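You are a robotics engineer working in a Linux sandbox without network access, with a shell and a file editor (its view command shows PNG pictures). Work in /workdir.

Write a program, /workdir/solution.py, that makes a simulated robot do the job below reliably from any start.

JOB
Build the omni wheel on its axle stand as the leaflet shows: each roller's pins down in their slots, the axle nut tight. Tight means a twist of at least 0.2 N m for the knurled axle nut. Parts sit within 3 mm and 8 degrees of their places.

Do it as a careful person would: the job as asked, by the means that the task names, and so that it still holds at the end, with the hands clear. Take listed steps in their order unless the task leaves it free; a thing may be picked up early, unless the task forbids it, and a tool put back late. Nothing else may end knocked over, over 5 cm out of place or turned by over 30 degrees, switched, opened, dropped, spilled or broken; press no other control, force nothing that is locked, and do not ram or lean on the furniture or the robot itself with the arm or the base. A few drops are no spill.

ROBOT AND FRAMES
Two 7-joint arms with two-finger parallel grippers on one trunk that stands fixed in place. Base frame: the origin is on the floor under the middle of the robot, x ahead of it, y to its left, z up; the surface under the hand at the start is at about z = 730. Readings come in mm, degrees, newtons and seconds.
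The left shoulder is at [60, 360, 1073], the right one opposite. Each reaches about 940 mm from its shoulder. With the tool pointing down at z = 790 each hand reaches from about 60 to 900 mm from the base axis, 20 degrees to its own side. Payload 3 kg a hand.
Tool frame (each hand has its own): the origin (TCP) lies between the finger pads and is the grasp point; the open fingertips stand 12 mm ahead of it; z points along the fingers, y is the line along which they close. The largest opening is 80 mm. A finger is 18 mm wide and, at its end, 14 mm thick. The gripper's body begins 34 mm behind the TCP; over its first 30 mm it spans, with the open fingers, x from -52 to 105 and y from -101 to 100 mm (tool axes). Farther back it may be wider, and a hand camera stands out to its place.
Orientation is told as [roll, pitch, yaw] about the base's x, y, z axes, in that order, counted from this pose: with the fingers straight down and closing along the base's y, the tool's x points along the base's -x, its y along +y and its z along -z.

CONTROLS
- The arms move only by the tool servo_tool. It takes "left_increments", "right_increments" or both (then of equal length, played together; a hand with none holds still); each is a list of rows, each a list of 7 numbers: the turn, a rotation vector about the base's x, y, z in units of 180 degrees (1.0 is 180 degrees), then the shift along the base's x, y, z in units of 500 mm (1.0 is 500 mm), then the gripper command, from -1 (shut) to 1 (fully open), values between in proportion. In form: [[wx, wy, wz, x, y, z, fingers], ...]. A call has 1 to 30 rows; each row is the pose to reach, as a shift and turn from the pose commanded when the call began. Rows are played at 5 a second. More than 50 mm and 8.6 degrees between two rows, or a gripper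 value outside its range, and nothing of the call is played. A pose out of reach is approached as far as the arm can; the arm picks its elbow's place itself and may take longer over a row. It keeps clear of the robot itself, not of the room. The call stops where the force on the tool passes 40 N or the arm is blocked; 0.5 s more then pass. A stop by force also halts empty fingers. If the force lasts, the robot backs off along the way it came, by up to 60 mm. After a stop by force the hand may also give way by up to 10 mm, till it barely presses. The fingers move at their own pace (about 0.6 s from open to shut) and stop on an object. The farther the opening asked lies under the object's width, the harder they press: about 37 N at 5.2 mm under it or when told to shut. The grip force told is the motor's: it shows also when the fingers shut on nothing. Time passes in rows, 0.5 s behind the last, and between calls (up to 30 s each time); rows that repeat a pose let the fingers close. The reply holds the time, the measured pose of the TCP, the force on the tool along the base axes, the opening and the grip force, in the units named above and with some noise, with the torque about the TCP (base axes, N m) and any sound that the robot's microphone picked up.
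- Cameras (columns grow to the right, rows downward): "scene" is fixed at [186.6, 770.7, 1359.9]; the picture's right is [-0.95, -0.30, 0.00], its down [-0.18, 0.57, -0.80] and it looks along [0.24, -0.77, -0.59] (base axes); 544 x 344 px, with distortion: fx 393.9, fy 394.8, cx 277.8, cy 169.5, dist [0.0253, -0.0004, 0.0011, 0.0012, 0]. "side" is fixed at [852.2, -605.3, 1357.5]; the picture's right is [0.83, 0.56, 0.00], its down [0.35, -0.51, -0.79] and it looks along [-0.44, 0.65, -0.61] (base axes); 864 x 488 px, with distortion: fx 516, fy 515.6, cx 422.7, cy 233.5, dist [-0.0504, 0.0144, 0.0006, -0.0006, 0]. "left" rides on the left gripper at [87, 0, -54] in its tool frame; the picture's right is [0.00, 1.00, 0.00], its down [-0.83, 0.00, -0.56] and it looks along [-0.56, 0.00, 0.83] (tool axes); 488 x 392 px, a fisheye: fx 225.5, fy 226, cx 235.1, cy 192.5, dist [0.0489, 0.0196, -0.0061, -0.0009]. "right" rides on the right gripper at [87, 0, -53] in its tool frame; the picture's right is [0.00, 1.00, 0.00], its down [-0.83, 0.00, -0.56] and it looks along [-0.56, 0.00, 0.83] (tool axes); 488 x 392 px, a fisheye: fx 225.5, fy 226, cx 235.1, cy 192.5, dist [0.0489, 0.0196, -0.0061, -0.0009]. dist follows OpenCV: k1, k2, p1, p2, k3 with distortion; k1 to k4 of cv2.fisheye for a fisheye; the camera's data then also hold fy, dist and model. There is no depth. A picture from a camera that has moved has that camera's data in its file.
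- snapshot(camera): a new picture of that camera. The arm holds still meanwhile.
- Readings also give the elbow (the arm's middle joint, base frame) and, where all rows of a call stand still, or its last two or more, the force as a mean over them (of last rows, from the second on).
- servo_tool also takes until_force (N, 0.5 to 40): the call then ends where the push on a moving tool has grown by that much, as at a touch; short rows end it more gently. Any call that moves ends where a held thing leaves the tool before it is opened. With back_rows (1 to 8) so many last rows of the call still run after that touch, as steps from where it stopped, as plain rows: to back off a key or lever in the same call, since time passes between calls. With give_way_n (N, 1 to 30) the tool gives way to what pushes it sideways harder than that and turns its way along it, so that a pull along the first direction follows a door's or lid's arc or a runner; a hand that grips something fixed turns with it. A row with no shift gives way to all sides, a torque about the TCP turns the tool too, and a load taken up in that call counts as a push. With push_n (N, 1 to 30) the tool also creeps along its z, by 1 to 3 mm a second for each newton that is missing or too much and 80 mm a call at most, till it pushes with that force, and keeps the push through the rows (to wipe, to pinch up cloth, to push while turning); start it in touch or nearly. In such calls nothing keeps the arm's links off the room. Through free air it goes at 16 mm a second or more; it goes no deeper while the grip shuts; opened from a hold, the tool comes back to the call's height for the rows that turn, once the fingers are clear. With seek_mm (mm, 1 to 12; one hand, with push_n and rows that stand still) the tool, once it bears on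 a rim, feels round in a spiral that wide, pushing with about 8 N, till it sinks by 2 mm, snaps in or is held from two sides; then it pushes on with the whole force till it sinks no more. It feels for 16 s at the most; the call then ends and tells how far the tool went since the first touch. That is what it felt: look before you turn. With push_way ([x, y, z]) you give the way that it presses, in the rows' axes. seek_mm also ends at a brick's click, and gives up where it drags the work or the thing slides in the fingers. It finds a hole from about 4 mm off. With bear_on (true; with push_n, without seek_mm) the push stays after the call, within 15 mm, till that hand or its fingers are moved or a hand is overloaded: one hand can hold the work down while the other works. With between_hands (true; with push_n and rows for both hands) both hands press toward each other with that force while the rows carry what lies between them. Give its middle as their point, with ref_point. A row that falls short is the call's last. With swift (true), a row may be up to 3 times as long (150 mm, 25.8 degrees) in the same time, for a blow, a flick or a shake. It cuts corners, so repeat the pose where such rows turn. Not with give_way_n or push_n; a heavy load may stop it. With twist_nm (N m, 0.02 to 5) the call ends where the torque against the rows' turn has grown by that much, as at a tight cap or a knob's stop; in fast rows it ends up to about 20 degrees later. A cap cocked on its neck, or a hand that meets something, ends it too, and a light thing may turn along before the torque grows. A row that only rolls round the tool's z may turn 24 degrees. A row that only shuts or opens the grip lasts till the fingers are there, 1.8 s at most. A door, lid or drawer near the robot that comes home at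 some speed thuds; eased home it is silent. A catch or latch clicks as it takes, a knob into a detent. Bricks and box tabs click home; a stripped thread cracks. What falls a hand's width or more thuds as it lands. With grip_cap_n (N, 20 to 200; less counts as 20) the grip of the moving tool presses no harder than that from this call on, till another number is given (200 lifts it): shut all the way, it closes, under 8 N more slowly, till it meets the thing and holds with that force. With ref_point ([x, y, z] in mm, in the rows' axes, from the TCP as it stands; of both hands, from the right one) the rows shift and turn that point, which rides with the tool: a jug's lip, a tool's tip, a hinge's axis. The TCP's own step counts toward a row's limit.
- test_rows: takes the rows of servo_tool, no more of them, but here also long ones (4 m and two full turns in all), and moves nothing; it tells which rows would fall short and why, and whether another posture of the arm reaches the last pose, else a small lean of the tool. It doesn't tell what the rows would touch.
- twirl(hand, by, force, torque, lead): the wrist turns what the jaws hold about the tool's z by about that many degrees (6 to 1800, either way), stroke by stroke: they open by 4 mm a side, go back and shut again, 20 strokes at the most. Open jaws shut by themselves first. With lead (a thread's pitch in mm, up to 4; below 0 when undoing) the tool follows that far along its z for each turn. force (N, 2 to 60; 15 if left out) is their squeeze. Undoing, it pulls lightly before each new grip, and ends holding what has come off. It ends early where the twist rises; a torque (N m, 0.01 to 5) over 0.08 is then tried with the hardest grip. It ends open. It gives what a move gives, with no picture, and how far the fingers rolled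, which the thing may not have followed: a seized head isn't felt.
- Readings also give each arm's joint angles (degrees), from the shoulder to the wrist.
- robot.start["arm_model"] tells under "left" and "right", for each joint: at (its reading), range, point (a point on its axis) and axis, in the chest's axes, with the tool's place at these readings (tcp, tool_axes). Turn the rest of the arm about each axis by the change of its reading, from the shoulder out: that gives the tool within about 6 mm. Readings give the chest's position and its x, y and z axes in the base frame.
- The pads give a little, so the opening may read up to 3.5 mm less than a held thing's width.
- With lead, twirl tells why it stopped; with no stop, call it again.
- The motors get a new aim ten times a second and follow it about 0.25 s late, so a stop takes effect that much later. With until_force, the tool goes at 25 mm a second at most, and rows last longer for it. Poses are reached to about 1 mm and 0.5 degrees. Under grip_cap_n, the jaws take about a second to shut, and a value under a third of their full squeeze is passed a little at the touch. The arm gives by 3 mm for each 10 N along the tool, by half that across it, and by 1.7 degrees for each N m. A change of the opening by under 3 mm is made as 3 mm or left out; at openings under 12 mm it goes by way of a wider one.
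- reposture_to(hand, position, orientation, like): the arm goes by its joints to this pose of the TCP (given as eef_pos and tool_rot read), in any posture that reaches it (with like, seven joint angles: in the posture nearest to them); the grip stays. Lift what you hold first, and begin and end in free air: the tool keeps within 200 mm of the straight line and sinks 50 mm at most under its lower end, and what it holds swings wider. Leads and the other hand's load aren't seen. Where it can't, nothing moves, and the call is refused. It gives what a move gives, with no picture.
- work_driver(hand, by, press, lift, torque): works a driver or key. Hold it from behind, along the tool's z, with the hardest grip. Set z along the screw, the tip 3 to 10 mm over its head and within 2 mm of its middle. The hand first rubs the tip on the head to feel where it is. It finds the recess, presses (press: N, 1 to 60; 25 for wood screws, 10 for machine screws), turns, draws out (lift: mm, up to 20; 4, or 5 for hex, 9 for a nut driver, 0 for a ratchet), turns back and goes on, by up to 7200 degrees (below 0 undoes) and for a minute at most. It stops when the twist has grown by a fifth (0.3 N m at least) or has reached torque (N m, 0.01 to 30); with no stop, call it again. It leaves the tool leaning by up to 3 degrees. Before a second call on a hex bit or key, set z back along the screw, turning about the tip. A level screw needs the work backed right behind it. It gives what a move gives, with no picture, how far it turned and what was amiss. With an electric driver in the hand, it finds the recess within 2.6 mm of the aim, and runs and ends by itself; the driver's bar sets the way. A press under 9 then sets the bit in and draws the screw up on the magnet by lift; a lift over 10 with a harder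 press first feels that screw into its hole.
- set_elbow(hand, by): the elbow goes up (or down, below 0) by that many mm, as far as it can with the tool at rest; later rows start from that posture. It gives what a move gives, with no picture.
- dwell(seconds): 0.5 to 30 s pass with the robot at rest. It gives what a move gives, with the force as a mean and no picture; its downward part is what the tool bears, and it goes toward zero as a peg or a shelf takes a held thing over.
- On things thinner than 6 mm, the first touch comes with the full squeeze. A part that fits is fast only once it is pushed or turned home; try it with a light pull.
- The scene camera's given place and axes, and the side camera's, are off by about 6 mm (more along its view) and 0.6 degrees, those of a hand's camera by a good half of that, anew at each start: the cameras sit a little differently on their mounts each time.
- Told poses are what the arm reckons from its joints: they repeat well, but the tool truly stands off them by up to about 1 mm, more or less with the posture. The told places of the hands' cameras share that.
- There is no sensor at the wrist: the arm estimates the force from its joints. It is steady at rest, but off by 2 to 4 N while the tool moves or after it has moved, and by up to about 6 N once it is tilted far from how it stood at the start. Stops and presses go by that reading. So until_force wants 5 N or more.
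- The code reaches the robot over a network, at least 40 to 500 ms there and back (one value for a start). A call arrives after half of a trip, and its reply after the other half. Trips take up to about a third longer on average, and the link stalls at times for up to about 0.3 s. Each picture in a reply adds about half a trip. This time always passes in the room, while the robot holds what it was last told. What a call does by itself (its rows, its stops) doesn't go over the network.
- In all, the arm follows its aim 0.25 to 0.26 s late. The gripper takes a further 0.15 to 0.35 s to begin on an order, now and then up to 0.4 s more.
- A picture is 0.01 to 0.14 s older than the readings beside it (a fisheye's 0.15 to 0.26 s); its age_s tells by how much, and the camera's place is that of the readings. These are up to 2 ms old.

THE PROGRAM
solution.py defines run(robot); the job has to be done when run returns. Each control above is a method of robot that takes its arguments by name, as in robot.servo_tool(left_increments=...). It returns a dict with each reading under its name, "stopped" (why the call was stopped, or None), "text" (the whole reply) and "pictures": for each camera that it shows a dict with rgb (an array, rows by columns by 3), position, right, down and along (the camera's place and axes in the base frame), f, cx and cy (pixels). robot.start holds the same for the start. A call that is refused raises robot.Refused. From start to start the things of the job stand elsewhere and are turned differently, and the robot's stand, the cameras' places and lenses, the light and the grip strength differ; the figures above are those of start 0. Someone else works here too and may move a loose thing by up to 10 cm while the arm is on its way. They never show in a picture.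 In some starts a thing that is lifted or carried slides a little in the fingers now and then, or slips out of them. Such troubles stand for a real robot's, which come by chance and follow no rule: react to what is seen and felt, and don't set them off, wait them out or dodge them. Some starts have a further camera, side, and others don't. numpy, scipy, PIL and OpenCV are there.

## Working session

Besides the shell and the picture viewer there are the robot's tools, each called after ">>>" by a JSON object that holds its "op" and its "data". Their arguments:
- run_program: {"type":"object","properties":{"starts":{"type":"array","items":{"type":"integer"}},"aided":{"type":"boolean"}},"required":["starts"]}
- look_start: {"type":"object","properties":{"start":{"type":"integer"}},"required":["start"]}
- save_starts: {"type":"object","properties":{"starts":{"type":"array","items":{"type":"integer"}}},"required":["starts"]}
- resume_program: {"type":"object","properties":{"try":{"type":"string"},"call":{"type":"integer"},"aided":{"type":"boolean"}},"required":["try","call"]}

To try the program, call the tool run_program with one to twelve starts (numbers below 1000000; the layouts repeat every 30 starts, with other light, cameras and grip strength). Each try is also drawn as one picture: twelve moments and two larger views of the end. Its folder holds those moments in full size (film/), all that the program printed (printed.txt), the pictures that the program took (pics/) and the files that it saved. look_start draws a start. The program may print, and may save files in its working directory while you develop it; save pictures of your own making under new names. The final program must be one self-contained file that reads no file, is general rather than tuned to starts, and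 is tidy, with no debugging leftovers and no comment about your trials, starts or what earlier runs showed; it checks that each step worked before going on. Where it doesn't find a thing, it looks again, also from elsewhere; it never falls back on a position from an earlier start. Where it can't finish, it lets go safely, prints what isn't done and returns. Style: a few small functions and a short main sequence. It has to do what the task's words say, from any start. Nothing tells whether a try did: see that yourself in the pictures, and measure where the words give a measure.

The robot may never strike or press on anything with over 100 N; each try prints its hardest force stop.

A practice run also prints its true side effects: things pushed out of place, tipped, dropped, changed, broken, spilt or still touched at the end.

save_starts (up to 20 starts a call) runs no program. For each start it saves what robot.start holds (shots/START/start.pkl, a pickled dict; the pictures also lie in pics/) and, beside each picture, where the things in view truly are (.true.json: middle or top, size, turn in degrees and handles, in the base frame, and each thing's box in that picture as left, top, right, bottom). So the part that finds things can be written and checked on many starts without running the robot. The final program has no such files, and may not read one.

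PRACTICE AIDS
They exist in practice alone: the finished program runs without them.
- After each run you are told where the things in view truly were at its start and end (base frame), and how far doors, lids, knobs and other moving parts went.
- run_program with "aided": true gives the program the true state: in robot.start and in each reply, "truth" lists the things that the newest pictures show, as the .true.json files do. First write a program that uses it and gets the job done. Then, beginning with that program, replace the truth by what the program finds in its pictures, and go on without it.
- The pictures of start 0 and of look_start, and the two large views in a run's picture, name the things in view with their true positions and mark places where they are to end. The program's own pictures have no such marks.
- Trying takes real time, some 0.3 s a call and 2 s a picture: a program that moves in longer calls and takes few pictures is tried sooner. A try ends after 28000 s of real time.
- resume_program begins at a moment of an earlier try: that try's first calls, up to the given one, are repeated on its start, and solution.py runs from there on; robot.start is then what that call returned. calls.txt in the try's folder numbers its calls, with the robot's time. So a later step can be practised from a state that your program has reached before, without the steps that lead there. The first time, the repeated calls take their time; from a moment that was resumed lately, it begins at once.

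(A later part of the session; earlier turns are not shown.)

View /workdir/v/a.jpg

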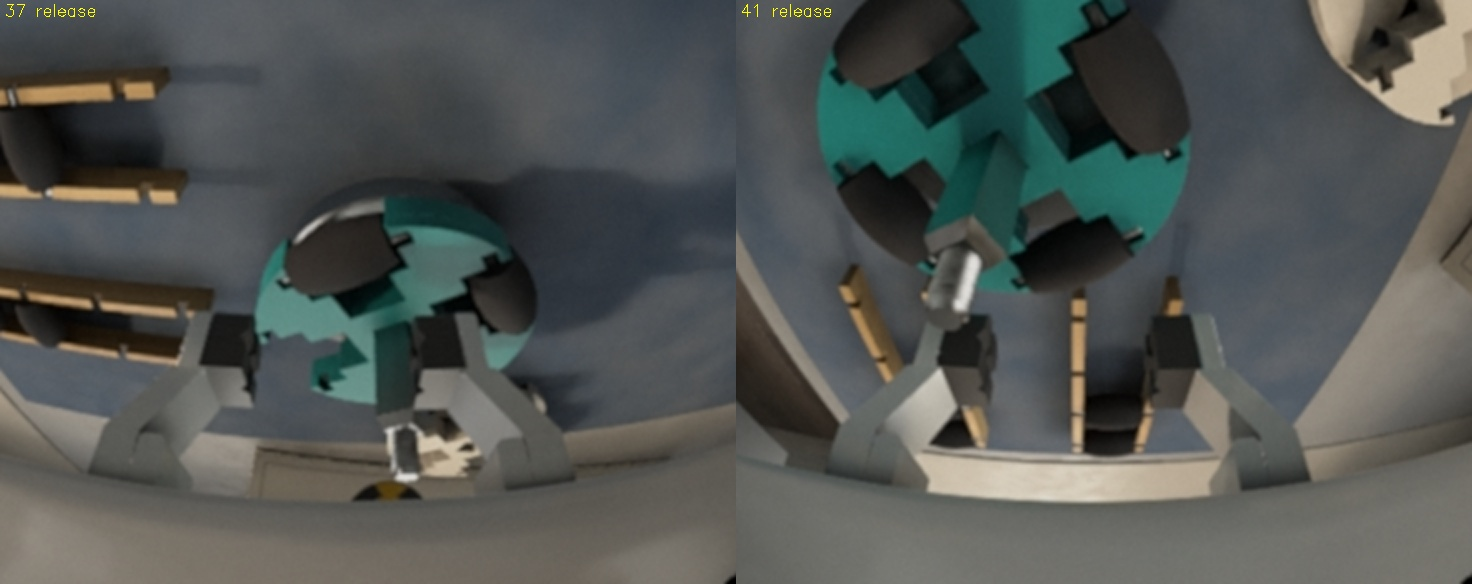

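```bash
cd /workdir; for d in runs/016_start7 runs/017_start7 runs/018_start7; do echo == $d; cut -c1-210 $d/printed.txt | tail -32; done
```

```text
== runs/016_start7
   STOP None [497.10 68.20 833.90 | r-0.5 p0.0 y69.6] err [  6.4   4.7   2.9  -0.6  -0.  135.6] F [ 0.5 -0.8 -0.1] Tz 0.03 gap 37.4 gf 0.1 t 536.2 !left hand out of reach, approached as far as the arm can: row 
   STOP None [502.50 73.40 837.20 | r-0.9 p0.0 y70.3] err [ 5.4  5.2  3.3 -0.2 -0.4  6.7] F [-4.5  0.5  1.2] Tz -0.11 gap 35.5 gf 2.9 t 540.2 !left hand out of reach, approached as far as the arm can: row 3 (ro
None 0.03/0.2/131.1 0.02/-0.6/133.6 0.03/-0.1/0.0 -0.03/-1.2/2.5 -0.08/0.3/4.8 -0.11/1.2/0.0 -0.18/1.3/2.4 z 838.3
   truth {'axle s': ([493.0, 67.0, 787.0], -79.0, 3), 'knurle': ([495.0, 66.0, 824.0], -37.0, 3)} rel 42.0
   open -0.17 [-3.3  1.5  1.2] 838.3
   STOP None [505.80 76.50 838.30 | r-1.4 p-0.2 y70.7] err [ 15.1  13.    7.3  -1.7  -0.4 130.7] F [-3.2  1.5  1.1] Tz -0.18 gap 35.4 gf 2.5 t 543.2 !left hand out of reach, approached as far as the arm can: ro
   STOP None [514.30 81.40 842.30 | r-2.7 p-0.5 y71.3] err [ 8.5  4.9  4.  -0.2 -1.3  6.6] F [-0.6 -1.6 -0.7] Tz -0.08 gap 0.0 gf 27.9 t 548.3 !left hand out of reach, approached as far as the arm can: row 3 (r
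   STOP None [522.20 87.50 846.20 | r-3.4 p-0.7 y72.3] err [ 7.9  6.1  3.9 -0.1 -0.7  7. ] F [-0.7 -0.5 -0.6] Tz -0.02 gap 0.0 gf 27.0 t 552.0 !left hand out of reach, approached as far as the arm can: row 3 (r
0 -0.04/-0.1/2.2 0.01/-0.6/4.7 -0.08/-0.7/0.0 -0.05/-0.4/2.5 -0.04/0.1/4.5 -0.02/-0.6/0.0 0.01/-0.5/2.0 z 847.8
   truth {'axle s': ([505.0, 56.0, 785.0], -102.0, 0), 'knurle': ([505.0, 56.0, 822.0], -60.0, 0)} rel 42.0
   open -0.08 [ 0.6  0.2 -0.3] 847.6
   STOP None [523.60 89.30 847.60 | r-3.8 p-0.4 y72.3] err [ 32.9  25.8  16.6  -4.7  -1.  132.2] F [ 0.6  0.2 -0.3] Tz -0.08 gap 36.0 gf 0.1 t 555.4 !left hand out of reach, approached as far as the arm can: ro
   STOP None [524.20 89.40 835.60 | r-3.8 p-0.4 y72.3] err [  0.6   0.1 -12.    0.    0.    0. ] F [ 0.6 -0.4  1.1] Tz 0.05 gap 0.0 gf 31.2 t 558.4
   STOP None [530.30 94.00 840.40 | r-4.5 p-0.9 y72.7] err [ 6.1  4.6  4.8  0.2 -0.8  6.4] F [ 0.5  1.3 -0.3] Tz 0.01 gap 0.0 gf 30.8 t 561.9 !left hand out of reach, approached as far as the arm can: row 3 (ro
8 0.03/0.1/1.9 0.04/-0.6/4.0 0.01/-0.3/0.0 -0.03/0.1/2.5 -0.08/-0.4/4.0 -0.07/-0.4/6.0 -0.08/1.1/7.4 z 844.3
   truth {'axle s': ([505.0, 56.0, 785.0], -102.0, 0), 'knurle': ([505.0, 56.0, 822.0], -60.0, 0)} rel 42.0
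   open -0.08 [-0.2  1.5  1.2] 844.3
   STOP None [533.50 95.60 844.30 | r-6.4 p-1.0 y72.1] err [ 42.8  32.1  13.3  -7.9  -2.1 131.9] F [-0.2  1.6  1.2] Tz -0.09 gap 36.0 gf 0.1 t 568.8 !left hand out of reach, approached as far as the arm can: ro
   STOP None [535.10 95.90 827.40 | r-6.4 p-1.0 y72.1] err [  1.6   0.3 -16.9   0.    0.    0. ] F [ 1.8 -0.1  1.1] Tz 0.08 gap 0.0 gf 31.1 t 571.9
16 0.08/-0.5/1.6 0.08/-0.5/3.6 0.13/-1.0/5.1 0.04/-0.3/6.3 0.04/-0.2/8.3 0.03/0.0/10.3 0.01/0.0/12.2 z 829.9
   truth {'axle s': ([505.0, 56.0, 785.0], -102.0, 0), 'knurle': ([505.0, 56.0, 822.0], -60.0, 0)} rel 42.0
   open 0.03 [-0.7 -0.4  0.1] 829.9
   STOP None [533.50 96.20 829.90 | r-8.2 p-2.1 y70.4] err [ 42.8  32.7  -1.1 -10.   -3.5 130. ] F [-0.7 -0.4  0. ] Tz 0.03 gap 36.0 gf 0.1 t 581.9 !left hand out of reach, approached as far as the arm can: row
   STOP None [535.50 95.50 820.20 | r-8.1 p-1.9 y70.1] err [ 2.  -0.7 -9.7 -0.2  0.2 -0.3] F [-6.7  6.3 21.9] Tz -0.07 gap 0.0 gf 31.2 t 584.8
24 0.08/19.8/1.3 0.07/20.0/3.2 0.04/20.5/5.3 0.05/20.4/7.3 0.06/20.3/9.3 0.05/20.2/11.3 0.04/20.1/13.3 z 820.5
   truth {'axle s': ([505.0, 55.0, 785.0], -103.0, 0), 'knurle': ([505.0, 55.0, 822.0], -61.0, 0)} rel 42.0
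   open -0.05 [ 3.7 -0.9  5.6] 823.8
   STOP None [537.50 94.30 823.70 | r-9.1 p-2.2 y69.5] err [ 46.8  30.8  -7.3 -11.1  -3.7 129. ] F [ 2.9 -0.7  5.7] Tz -0.05 gap 35.4 gf 0.1 t 596.0 !left hand out of reach, approached as far as the arm can: ro
   STOP None [535.80 94.70 821.10 | r-9.1 p-2.2 y69.5] err [-1.7  0.4 -2.6  0.   0.   0. ] F [-0.5  0.3  0.2] Tz 0.02 gap 0.0 gf 27.8 t 598.3 !left hand out of reach, approached as far as the arm can: row 1 (ro
30 0.02/0.2/2.0 0.01/0.0/4.0 0.01/0.2/6.0 0.01/0.3/8.0 0.0/0.2/10.0 0.02/0.2/12.0 0.0/0.2/14.0 z 821.1
   truth {'axle s': ([505.0, 56.0, 785.0], -101.0, 0), 'knurle': ([505.0, 56.0, 822.0], -58.0, 0)} rel 43.0
   open -0.02 [ 5.2 -1.3  5.1] 823.7
== runs/017_start7
   truth {'axle s': ([490.0, 64.0, 785.0], -73.0), 'knurle': ([490.0, 64.0, 822.0], -31.0)} rel 42.0
None 0.08/1/-0.1 0.06/1/-0.0 0.07/1/-0.3 0.08/0/-0.2 0.02/1/-0.1 -0.06/1/0.0 -0.09/3/-0.3 z 832.7
   open -0.09 [ 0.8 -0.5  2.7] 832.8
   truth {'axle s': ([490.0, 64.0, 785.0], -73.0), 'knurle': ([490.0, 64.0, 822.0], -31.0)} rel 42.0
0 0.02/1/0.1 0.08/1/0.3 0.1/1/-0.1 0.13/1/-0.0 0.09/0/-0.0 0.11/0/0.2 0.06/1/-0.0 z 832.3
   open 0.02 [ 1.  -2.1  0.7] 832.3
   truth {'axle s': ([490.0, 64.0, 785.0], -76.0), 'knurle': ([490.0, 64.0, 822.0], -35.0)} rel 41.0
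8 0.19/4/0.1 0.16/4/0.4 0.15/4/0.2 0.12/4/0.1 0.11/4/0.1 0.1/4/0.1 0.04/4/0.0 z 831.9
   open -0.04 [ 0.4  0.1 -0.6] 831.9
   truth {'axle s': ([490.0, 64.0, 785.0], -76.0), 'knurle': ([490.0, 64.0, 822.0], -36.0)} rel 40.0
16 0.22/11/0.1 0.21/11/0.4 0.17/11/0.1 0.15/9/0.3 0.21/10/0.1 0.24/10/0.3 0.13/10/0.1 z 831.2
   open 0.07 [-0.6  0.4  1.9] 831.1
   truth {'axle s': ([490.0, 64.0, 785.0], -76.0), 'knurle': ([490.0, 64.0, 822.0], -38.0)} rel 38.0
24 0.23/19/0.2 0.31/16/0.2 0.23/16/0.5 0.17/16/0.3 0.03/15/-0.0 -0.02/14/0.2 0.02/13/-0.1 z 830.2
   open -0.05 [-0.6 -0.7  2.1] 830.2
   truth {'axle s': ([490.0, 64.0, 785.0], -77.0), 'knurle': ([490.0, 64.0, 822.0], -39.0)} rel 38.0
   STOP None [490.60 63.30 831.90 | r0.2 p0.1 y-60.0] err [ 0.6 -0.7  8.4  0.2 -0.1 -0. ] F [-5.3  3.5 20. ] Tz 0.21 gap 24.6 gf 40.0 t 598.7
30 0.35/20/0.1 0.36/18/0.0 0.36/18/0.1 0.3/15/0.1 0.29/14/0.3 0.28/15/0.1 0.29/13/0.1 z 829.2
   open 0.07 [ 0.8 -0.2  0.1] 829.2
   truth {'axle s': ([491.0, 64.0, 785.0], -77.0), 'knurle': ([491.0, 64.0, 822.0], -40.0)} rel 37.0
{'stopped': None, 'text': 'left hand would fall short: row 1 (row 1: the arm is stretched; short by 130.0 mm and 0.0 degrees; no clear posture reaches the last pose from here)', 'left hand would fall short': 'r
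{'stopped': None, 'text': 'every row is in reach', 'every row is in reach': '', 'pictures': {}}
== runs/018_start7
None 0.15 None turned -29.6 0.03 40.5 0.0   truth ([490.0, 64.0, 785.0], -73.0) rel 42.0
None 0.2 None turned -30.3 0.04 40.5 0.1   truth ([490.0, 64.0, 785.0], -73.0) rel 42.0
None 0.25 None turned -30.0 0.0 40.5 0.1   truth ([490.0, 64.0, 785.0], -73.0) rel 42.0
None 0.3 None turned -30.1 -0.03 40.5 0.0   truth ([490.0, 64.0, 785.0], -73.0) rel 42.0
None 0.4 None turned -29.9 0.01 40.5 0.1   truth ([490.0, 64.0, 785.0], -73.0) rel 42.0
None 0.5 None turned -29.9 0.1 40.5 0.1   truth ([490.0, 64.0, 785.0], -73.0) rel 42.0
22 0.1 stopped in row 2 ( turned -0.8 -0.02 25.3 18.9   truth ([490.0, 64.0, 785.0], -73.0) rel 42.0
22 0.15 stopped in row 16  turned -21.4 -0.05 24.6 19.2   truth ([489.0, 66.0, 785.0], -76.0) rel 41.0
22 0.2 stopped in row 16  turned -21.3 -0.07 24.8 18.9   truth ([489.0, 66.0, 785.0], -77.0) rel 42.0
22 0.25 None turned -29.6 0.07 25.1 19.9   truth ([489.0, 66.0, 785.0], -77.0) rel 40.0
22 0.3 stopped in row 18  turned -25.6 0.04 24.6 19.6   truth ([489.0, 65.0, 785.0], -78.0) rel 40.0
22 0.4 None turned -29.3 0.32 24.8 19.7   truth ([489.0, 66.0, 785.0], -80.0) rel 39.0
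22 0.5 None turned -30.3 0.14 24.8 19.5   truth ([489.0, 66.0, 785.0], -82.0) rel 39.0
200 0.1 stopped in row 3 ( turned -2.6 -0.11 24.5 40.0   truth ([489.0, 67.0, 785.0], -85.0) rel 39.0
200 0.15 stopped in row 2 ( turned -0.6 -0.12 24.5 40.2   truth ([489.0, 67.0, 785.0], -85.0) rel 39.0
200 0.2 stopped in row 3 ( turned -0.7 -0.06 24.5 39.8   truth ([489.0, 67.0, 785.0], -85.0) rel 39.0
200 0.25 stopped in row 3 ( turned -2.0 -0.09 24.5 40.0   truth ([489.0, 68.0, 785.0], -86.0) rel 39.0
200 0.3 stopped in row 12  turned -16.0 -0.12 24.5 40.0   truth ([489.0, 67.0, 785.0], -98.0) rel 39.0
200 0.4 None turned -29.4 0.1 24.5 39.9   truth ([489.0, 68.0, 785.0], -109.0) rel 37.0
200 0.5 None turned -29.8 0.26 24.6 40.7   truth ([489.0, 69.0, 785.0], -137.0) rel 36.0
['time_s: 728.9', 'fingers rolled: 120.0', 'strokes: 3']   truth ([490.0, 70.0, 785.0], 93.0) rel 36.0
['time_s: 742.4', 'fingers rolled: 120.0', 'strokes: 2']   truth ([489.0, 71.0, 785.0], -18.0) rel 36.0
['time_s: 754.2', 'fingers rolled: 120.0', 'strokes: 2']   truth ([489.0, 72.0, 785.0], -137.0) rel 35.0
[-1.5 -2.4 -1.3]
lift [ 0.3 -0.9 -9.5] -3.1
lift [ -0.1  -0.9 -11. ] -3.2
lift [  0.2  -1.8 -11.5] 0.0
   truth ([489.0, 73.0, 794.0], -138.0) rel 36.0
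[ 0.2 -0.7 -9.4]
drag [ 0.6 -0.5 -9.2] 0.5
drag [ 0.  -1.2 -9.4] 0.4
drag [-0.1 -1.2 -9.3] 0.7
```

```bash
cd /workdir; ls runs/018_start7 runs/024_start5; grep -il "side effect" -r runs/018_start7 runs/024_start5 --include=*.txt --include=*.json | head; tail -3 runs/024_start5/calls.txt | cut -c1-200; cut -c1-200 runs/015_start7/printed.txt | tail -40
```

```text
runs/018_start7:
calls.txt
film
film.png
pics
printed.txt
solution.py
views.pkl

runs/024_start5:
calls.txt
film
film.png
log.txt
pics
printed.txt
solution.py
views.pkl
736 1133.6 s servo_tool
737 1134.8 s set_elbow
738 1136.1 s set_elbow
0 [494.30 63.80 839.10 | r-0.3 p-0.5 y-0.1] err [-0.3 -0.4  0.1  0.3 -0.  -0.1] F [ 0.6 -0.5  0.3] Tz 0.09 gap 25.0 gf 40.0 t 310.3
1 [494.30 63.80 839.00 | r-0.3 p-0.5 y-0.0] err [-0.3 -0.4  1.   0.3 -0.   0. ] F [0.1 0.3 3. ] Tz 0.07 gap 25.0 gf 40.4 t 311.5
2 [494.40 63.80 839.00 | r-0.3 p-0.5 y-0.0] err [-0.2 -0.4  2.   0.3 -0.   0. ] F [-0.6  0.8  5.4] Tz 0.09 gap 25.0 gf 39.9 t 312.6
   truth {'axle s': ([493.0, 64.0, 785.0], -42.0, 0), 'spoked': ([493.0, 64.0, 807.0], -41.0, 0), 'knurle': ([493.0, 64.0, 830.0], 25.0, 0)}
[493.50 63.40 839.90 | r0.5 p0.7 y179.7] err [ -1.1  -0.8   2.9  -1.9   1.7 179.7] F [ 0.5 -1.   0.8] Tz -0.01 gap 39.0 gf 0.0 t 354.4 !fingers rolled: 720.0  !strokes: 5 ['time_s: 354.4', 'fingers ro
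   truth {'axle s': ([493.0, 64.0, 785.0], -42.0, 0), 'spoked': ([493.0, 64.0, 807.0], -41.0, 0), 'knurle': ([493.0, 64.0, 827.0], 21.0, 0)}
[493.20 63.40 836.90 | r0.8 p1.1 y180.0] err [-0.3  0.   0.9 -0.3 -0.4  0.3] F [ 0.6 -1.8 -0.4] Tz 0.0 gap 39.8 gf 0.2 t 406.6 !fingers rolled: 720.0  !strokes: 5 ['time_s: 406.6', 'fingers rolled: 72
   truth {'axle s': ([493.0, 64.0, 785.0], -42.0, 0), 'spoked': ([493.0, 64.0, 807.0], -41.0, 0), 'knurle': ([493.0, 64.0, 825.0], 15.0, 0)}
[493.20 63.90 833.50 | r0.8 p1.3 y178.8] err [ 0.   0.5  0.5 -0.  -0.2 -1.2] F [ 0.5 -2.   0.7] Tz -0.04 gap 38.7 gf 0.1 t 458.8 !fingers rolled: 720.0  !strokes: 5 ['time_s: 458.8', 'fingers rolled: 
   truth {'axle s': ([493.0, 64.0, 785.0], -43.0, 0), 'spoked': ([493.0, 64.0, 807.0], -42.0, 0), 'knurle': ([493.0, 64.0, 822.0], 15.0, 0)}
[490.90 62.10 832.50 | r1.5 p1.3 y178.5] err [-2.3 -1.8  2.  -0.7  0.  -0.3] F [-0.2 -2.4  0.4] Tz -0.14 gap 38.9 gf 0.1 t 515.5 !fingers rolled: 720.0  !strokes: 5 ['time_s: 515.5', 'fingers rolled: 
   truth {'axle s': ([490.0, 63.0, 785.0], -56.0, 0), 'spoked': ([490.0, 63.0, 807.0], -56.0, 0), 'knurle': ([490.0, 63.0, 822.0], -13.0, 0)}
[490.70 62.50 830.30 | r1.2 p1.3 y175.8] err [-0.2  0.4 -0.2  0.3 -0.   0.3] F [-1.  -1.9  0.9] Tz 0.09 gap 24.6 gf 40.2 t 519.0
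[490.70 62.60 830.40 | r1.0 p1.2 y173.1] err [-0.2  0.5 -0.1  0.5  0.   0.6] F [-0.2 -1.3  0.5] Tz 0.04 gap 24.5 gf 39.9 t 520.2
[490.90 63.10 830.40 | r1.0 p1.2 y169.8] err [ 0.   1.  -0.1  0.5  0.   0.3] F [-1.7  1.3  0.2] Tz -0.01 gap 24.5 gf 39.7 t 521.4
[491.00 62.90 830.40 | r1.1 p1.2 y166.8] err [ 0.1  0.8 -0.1  0.4  0.   0.3] F [-1.2 -1.  -0.1] Tz 0.02 gap 24.5 gf 40.2 t 522.5
[490.80 62.90 830.50 | r1.2 p1.5 y163.9] err [-0.1  0.8  0.   0.2 -0.3  0.4] F [1.1 0.1 0.8] Tz -0.01 gap 24.5 gf 40.1 t 523.7
[490.90 62.70 830.50 | r1.2 p1.2 y160.9] err [ 0.   0.6  0.   0.3 -0.   0.4] F [-0.1 -2.5  1.2] Tz 0.02 gap 24.5 gf 39.7 t 524.9
   truth {'axle s': ([490.0, 64.0, 785.0], -73.0, 0), 'spoked': ([490.0, 64.0, 807.0], -73.0, 0), 'knurle': ([490.0, 64.0, 822.0], -31.0, 0)}
```

```bash
cd /workdir; grep -v ' step ' runs/024_start5/log.txt | sed -n 1,32p | cut -c1-170; grep -n -A8 '^def mount' runs/022_start5/solution.py; grep -v ' step ' runs/022_start5/log.txt | sed -n 6,32p | cut -c1-170; grep 'locate cover' runs/024_start[56]/log.txt
```

```text
16 calibrate left cover [580.4 116.3 742.3 | r0.1 p-0.0 y21.6] [ 0.14 -0.67 -1.74 -0.07  0.05  0.12] [0.87, 0.84, 0.86]
18    elbow [  0 -21 -34 139 -14  60 -25] [-0.5 -0.3 -0.2  0.   0.   0. ]
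19    elbow [-20 -18 -15 139  -5  58 -32] [-0.5 -0.6 -0.2  0.   0.1  0. ]
26 calibrate right roller carrier [388.9 -43.1 742.0 | r0.1 p0.2 y15.4] [ 2.04  2.46 -0.11 -0.17  0.2   0.15] [0.84, 0.79, 0.81]
32 locate roller rack 10 [447.5 -187.6 742.3 | r-0.1 p0.6 y0.4] 0.75 
34    elbow [ 40  16 -18 132   9  33 -78] [ 0.1 -0.5 -0.7 -0.1  0.1 -0.2]
39 locate roller rack 13 [547.8 -187.1 741.6 | r-0.2 p0.2 y0.4] 0.78 
45 locate axle stand 16 [652.9 -169.3 741.1 | r-0.0 p0.1 y141.0] 0.76 true [653.0, -169.0, 785.0] y-38.0 t0
52 locate roller carrier 19 [388.9 -43.0 741.9 | r0.0 p0.0 y15.4] 0.8 true [390.0, -43.0, 749.0] y15.0 t0
52 plan roller carrier right [388.9 -43.0 758.9 | r0.0 p0.0 y15.4] 0 44.0
54  pre 22 [-0.1 -0.3 -0.  -0.   0.  -0.2] 0.8
64  gap 30.6 [ 0.1 -0.1 -0.2  0.1 -0.1  0.2]
68    elbow [ 41  31 -25 111  18  42 -45] [ 0.1 -0.6 -0.4 -0.  -0.2 -0.1]
69  held 23 [ 0.7  1.   0.3  0.1  0.3 -0.1] 0.8 30.6
69  wheel [ 0.2  0.5 -1.1  0.2 -0.1  0. ] 0.83
71  held 24 [-0.4 -0.5  0.1 -0.1 -0.  -0.1] 0.81 30.6
71  wheel [-0.3 -0.1 -0.5  0.2  0.1  0. ] 0.78
91  lower 0.2 F[0.8, 0.9, 0.4] Tz 0.03 gf 25.4 t 145.0
94  seated 25 [ 0.3  0.3 -0.1  0.1  0.1  0.2] 0.82 true [654.0, -169.0, 771.0] y51.0 t0 [ 32  34 -15 111  14  36 -73]
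94 plan roller right [547.7 -166.1 759.0 | r0.0 p0.0 y0.4] 100 4.0
96  pre 26 [ 0.6 -0.1  0.  -0.  -0.  -1.5] 0.72
106  gap 18.6 [-0.1  0.2  0.3  0.2 -0.   0. ]
107 aside [498.0 -60.0 758.8 | r0.0 p0.0 y15.0]
120 locate roller 27 [497.7 -58.4 752.1 | r0.9 p0.0 y105.9] 0.75 true [498.0, -58.0, 752.0] y-74.0 t11
120 plan roller right [497.7 -58.4 768.0 | r0.0 p0.0 y105.9] 0 36.3
123  pre 30 [ 0.2 -0.5 -0.  -0.   0.  -0.2] 0.74
133  gap 31.0 [ 0.4 -0.4  0.4  0.4  0.   0.1]
137    elbow [ 28  25  -7 116   4  38  57] [ 0.4 -0.8  0.2  0.1 -0.3 -0.2]
138  held 31 [-0.3  0.3 -1.   0.2  0.2 -0.1] 0.99 31.0
138  wheel [-0.   0.4 -0.4 -0.1 -0.1  0.2] 0.71
140  held 32 [ 0.2 -0.2  0.2 -0.2  0.2  0.2] 0.63 31.0
140  wheel [ 0.1 -0.  -0.3 -0.1  0.   0.1] 0.78
856:def mount(bench, thing, seat):
857-    """One go at a step of the leaflet; tells whether the thing is now in its seat."""
858-    if bench.arm.load:
859-        set_aside(bench, seat)
860-    if not bench.stand.sure:
861-        locate(bench, bench.stand)
862-    if not pick(bench, thing, seat):
863-        return False
864-    insert(bench, seat)
42 locate axle stand 16 [653.1 -169.7 741.1 | r-0.1 p-0.1 y51.2] 0.75 true [653.0, -169.0, 785.0] y-38.0 t0
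49 locate roller carrier 19 [389.2 -43.3 741.7 | r-0.0 p0.1 y15.5] 0.82 true [390.0, -43.0, 749.0] y15.0 t0
49 plan roller carrier right [389.2 -43.3 758.9 | r0.0 p0.0 y15.5] 0 43.5
51  pre 22 [ 0.1  0.1 -0.  -0.   0.  -0.1] 0.8
58  gap 30.6 [-0.1  0.2 -0.5  0.   0.  -0.1]
62  held 23 [ 0.1  0.7  0.2 -0.1  0.   0. ] 0.8 30.6
62  wheel [ 0.3  0.5 -1.2  0.1 -0.   0. ] 0.79
64  held 24 [-0.  -0.1  0.   0.   0.1  0.1] 0.81 30.6
64  wheel [-0.1  0.2 -0.6  0.2 -0.1  0. ] 0.79
84  lower 0.5 F[0.6, 1.8, -0.7] Tz 0.02 gf 25.3 t 136.0
87  seated 25 [ 0.6 -0.5 -0.5  0.   0.1 -0.1] 0.85 true [654.0, -169.0, 771.0] y51.0 t0 [ 49  39 -33 109  32  40 -84]
87 !! mounting the roller: there is no room to take it
92   JOINTS right [571.1 -176.5 867.7 | r0.1 p-0.3 y-23.2] [ 78  34 -58 126  43  43  14]
93 locate roller 26 [547.9 -166.5 753.1 | r2.7 p0.0 y88.4] 0.61 true [548.0, -166.0, 753.0] y-90.0 t11
93 !! mounting the roller: there is no room to take it
98   JOINTS right [571.3 -176.8 868.4 | r-0.1 p-0.1 y-23.5] [ 79  34 -59 126  43  44  14]
99 locate roller 29 [547.8 -166.6 752.6 | r2.5 p0.0 y88.9] 0.64 true [548.0, -166.0, 753.0] y-90.0 t11
99 !! mounting the roller: there is no room to take it
104   JOINTS right [571.1 -176.6 868.3 | r-0.0 p-0.5 y-23.1] [ 78  33 -58 126  43  43  14]
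105 locate roller 32 [548.1 -166.6 752.5 | r-0.9 p0.0 y88.3] 0.64 true [548.0, -166.0, 753.0] y-90.0 t11
105 !! mounting the roller: there is no room to take it
110   JOINTS right [571.5 -177.1 868.1 | r0.0 p-0.2 y-23.3] [ 78  34 -58 126  43  43  14]
111 locate roller 35 [547.8 -166.7 752.8 | r1.7 p0.0 y89.5] 0.66 true [548.0, -166.0, 753.0] y-90.0 t11
111 !! mounting the roller: there is no room to take it
116   JOINTS right [571.3 -176.8 868.2 | r-0.1 p-0.4 y-23.3] [ 79  34 -58 126  43  43  14]
117 locate roller 38 [547.9 -166.5 752.8 | r1.2 p0.0 y88.7] 0.63 true [548.0, -166.0, 753.0] y-90.0 t11
117 !! mounting the roller: there is no room to take it
runs/024_start5/log.txt:493 locate cover 79 [581.2 115.9 742.0 | r-0.0 p0.1 y22.2] 0.89 true [581.0, 116.0, 750.0] y22.0 t0
runs/024_start5/log.txt:710 locate cover 109 [648.2 -170.8 798.8 | r0.2 p0.2 y77.3] 0.72 true [649.0, -171.0, 807.0] y-103.0 t0
runs/024_start6/log.txt:370 locate cover 65 [475.4 275.7 742.0 | r-0.0 p0.0 y49.7] 0.89 true [475.0, 275.0, 750.0] y50.0 t0
runs/024_start6/log.txt:386 locate cover 69 [475.6 275.5 741.8 | r-0.0 p-0.0 y49.6] 0.89 true [475.0, 275.0, 750.0] y50.0 t0
```

```bash
cd /workdir; for d in runs/02[0-4]_*; do [ -f $d/log.txt ] && grep -v ' step ' $d/log.txt | grep -B2 -A1 'slipped out' | grep -v -i 'nut' | cut -c1-230 | sed "s|^|${d#runs/} |" | head -12; done | head -50
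```

```text
022_start0 182   TEXT heard: thud stopped in row 14 (right hand): the held thing left the tool; the commanded pose is now the measured one [399.2 -55.3 867.4 | r-0.1 p0.5 y96.7] 0.0
022_start0 182   JOINTS right [399.2 -55.3 867.4 | r-0.1 p0.5 y96.7] [118  24 -71 143  41  36 -83]
022_start0 182 !! mounting the roller: it slipped out of the fingers
022_start0 183 untangle [94.6, 25.1, -133.8, 138.2, 20.5, 61.4, -52.3]
022_start6 337  gap 31.0 [-0.1  0.5  0.3 -0.2 -0.1  0.1]
022_start6 339   TEXT heard: thud stopped in row 13 (right hand): the held thing left the tool; the commanded pose is now the measured one [543.4 -166.0 868.0 | r0.3 p0.1 y128.7] 0.0
022_start6 339 !! mounting the roller: it slipped out of the fingers
022_start6 346 locate roller 63 [548.0 -188.2 753.9 | r3.6 p0.0 y9.7] 0.27 true [625.0, -188.0, 752.0] y-71.0 t6
022_start7 231  gap 30.6 [-0.   0.3 -0.1 -0.5 -0.1  0.1]
022_start7 233   TEXT stopped in row 4 (left hand): the held thing left the tool; the commanded pose is now the measured one [600.4 418.4 847.2 | r-0.5 p-0.1 y12.5] 0.0
022_start7 233 !! mounting the double carrier: it slipped out of the fingers
022_start7 239 locate double carrier 50 [600.9 417.3 742.1 | r0.3 p0.1 y57.4] 0.81 true [600.0, 417.0, 752.0] y-122.0 t0
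024_start0 243  gap 30.6 [-0.4 -0.5  0.4 -0.1  0.1  0.3]
024_start0 245   TEXT heard: thud stopped in row 7 (left hand): the held thing left the tool; the commanded pose is now the measured one [440.5 335.5 868.3 | r-10.9 p0.2 y-0.4] 0.0
024_start0 245 !! mounting the double carrier: it slipped out of the fingers
024_start0 251 locate double carrier 50 [441.1 326.1 740.4 | r-8.8 p9.0 y44.8] 0.79 true [442.0, 329.0, 751.0] y-44.0 t12
024_start0 --
024_start0 471  pre 83 [ 1.3  0.1  0.1  0.  -0.   0. ] 0.78
024_start0 477  gap 0.0 [-0.1 -0.1 -0.   0.1 -0.1  0. ]
024_start0 --
024_start0 530  gap 0.0 [-0.2 -0.7 -0.6 -0.1 -0.1 -0.2]
024_start0 531   TEXT stops so far: 1, the hardest at 40 N [530.3 -354.4 761.8 | r-0.2 p-30.1 y32.9] 0.0
024_start0 532   TEXT stops so far: 1, the hardest at 40 N [536.2 -330.6 803.8 | r-0.2 p0.0 y75.6] 0.0
024_start0 --
024_start6 379  gap 26.9 [-0.2 -0.4 -0.1  0.   0.  -0.3]
024_start6 380   TEXT stopped in row 4 (left hand): the held thing left the tool; the commanded pose is now the measured one [475.0 274.9 774.3 | r0.0 p0.0 y4.4] 0.0
024_start6 380 !! mounting the cover: it slipped out of the fingers
024_start6 386 locate cover 69 [475.6 275.5 741.8 | r-0.0 p-0.0 y49.6] 0.89 true [475.0, 275.0, 750.0] y50.0 t0
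```

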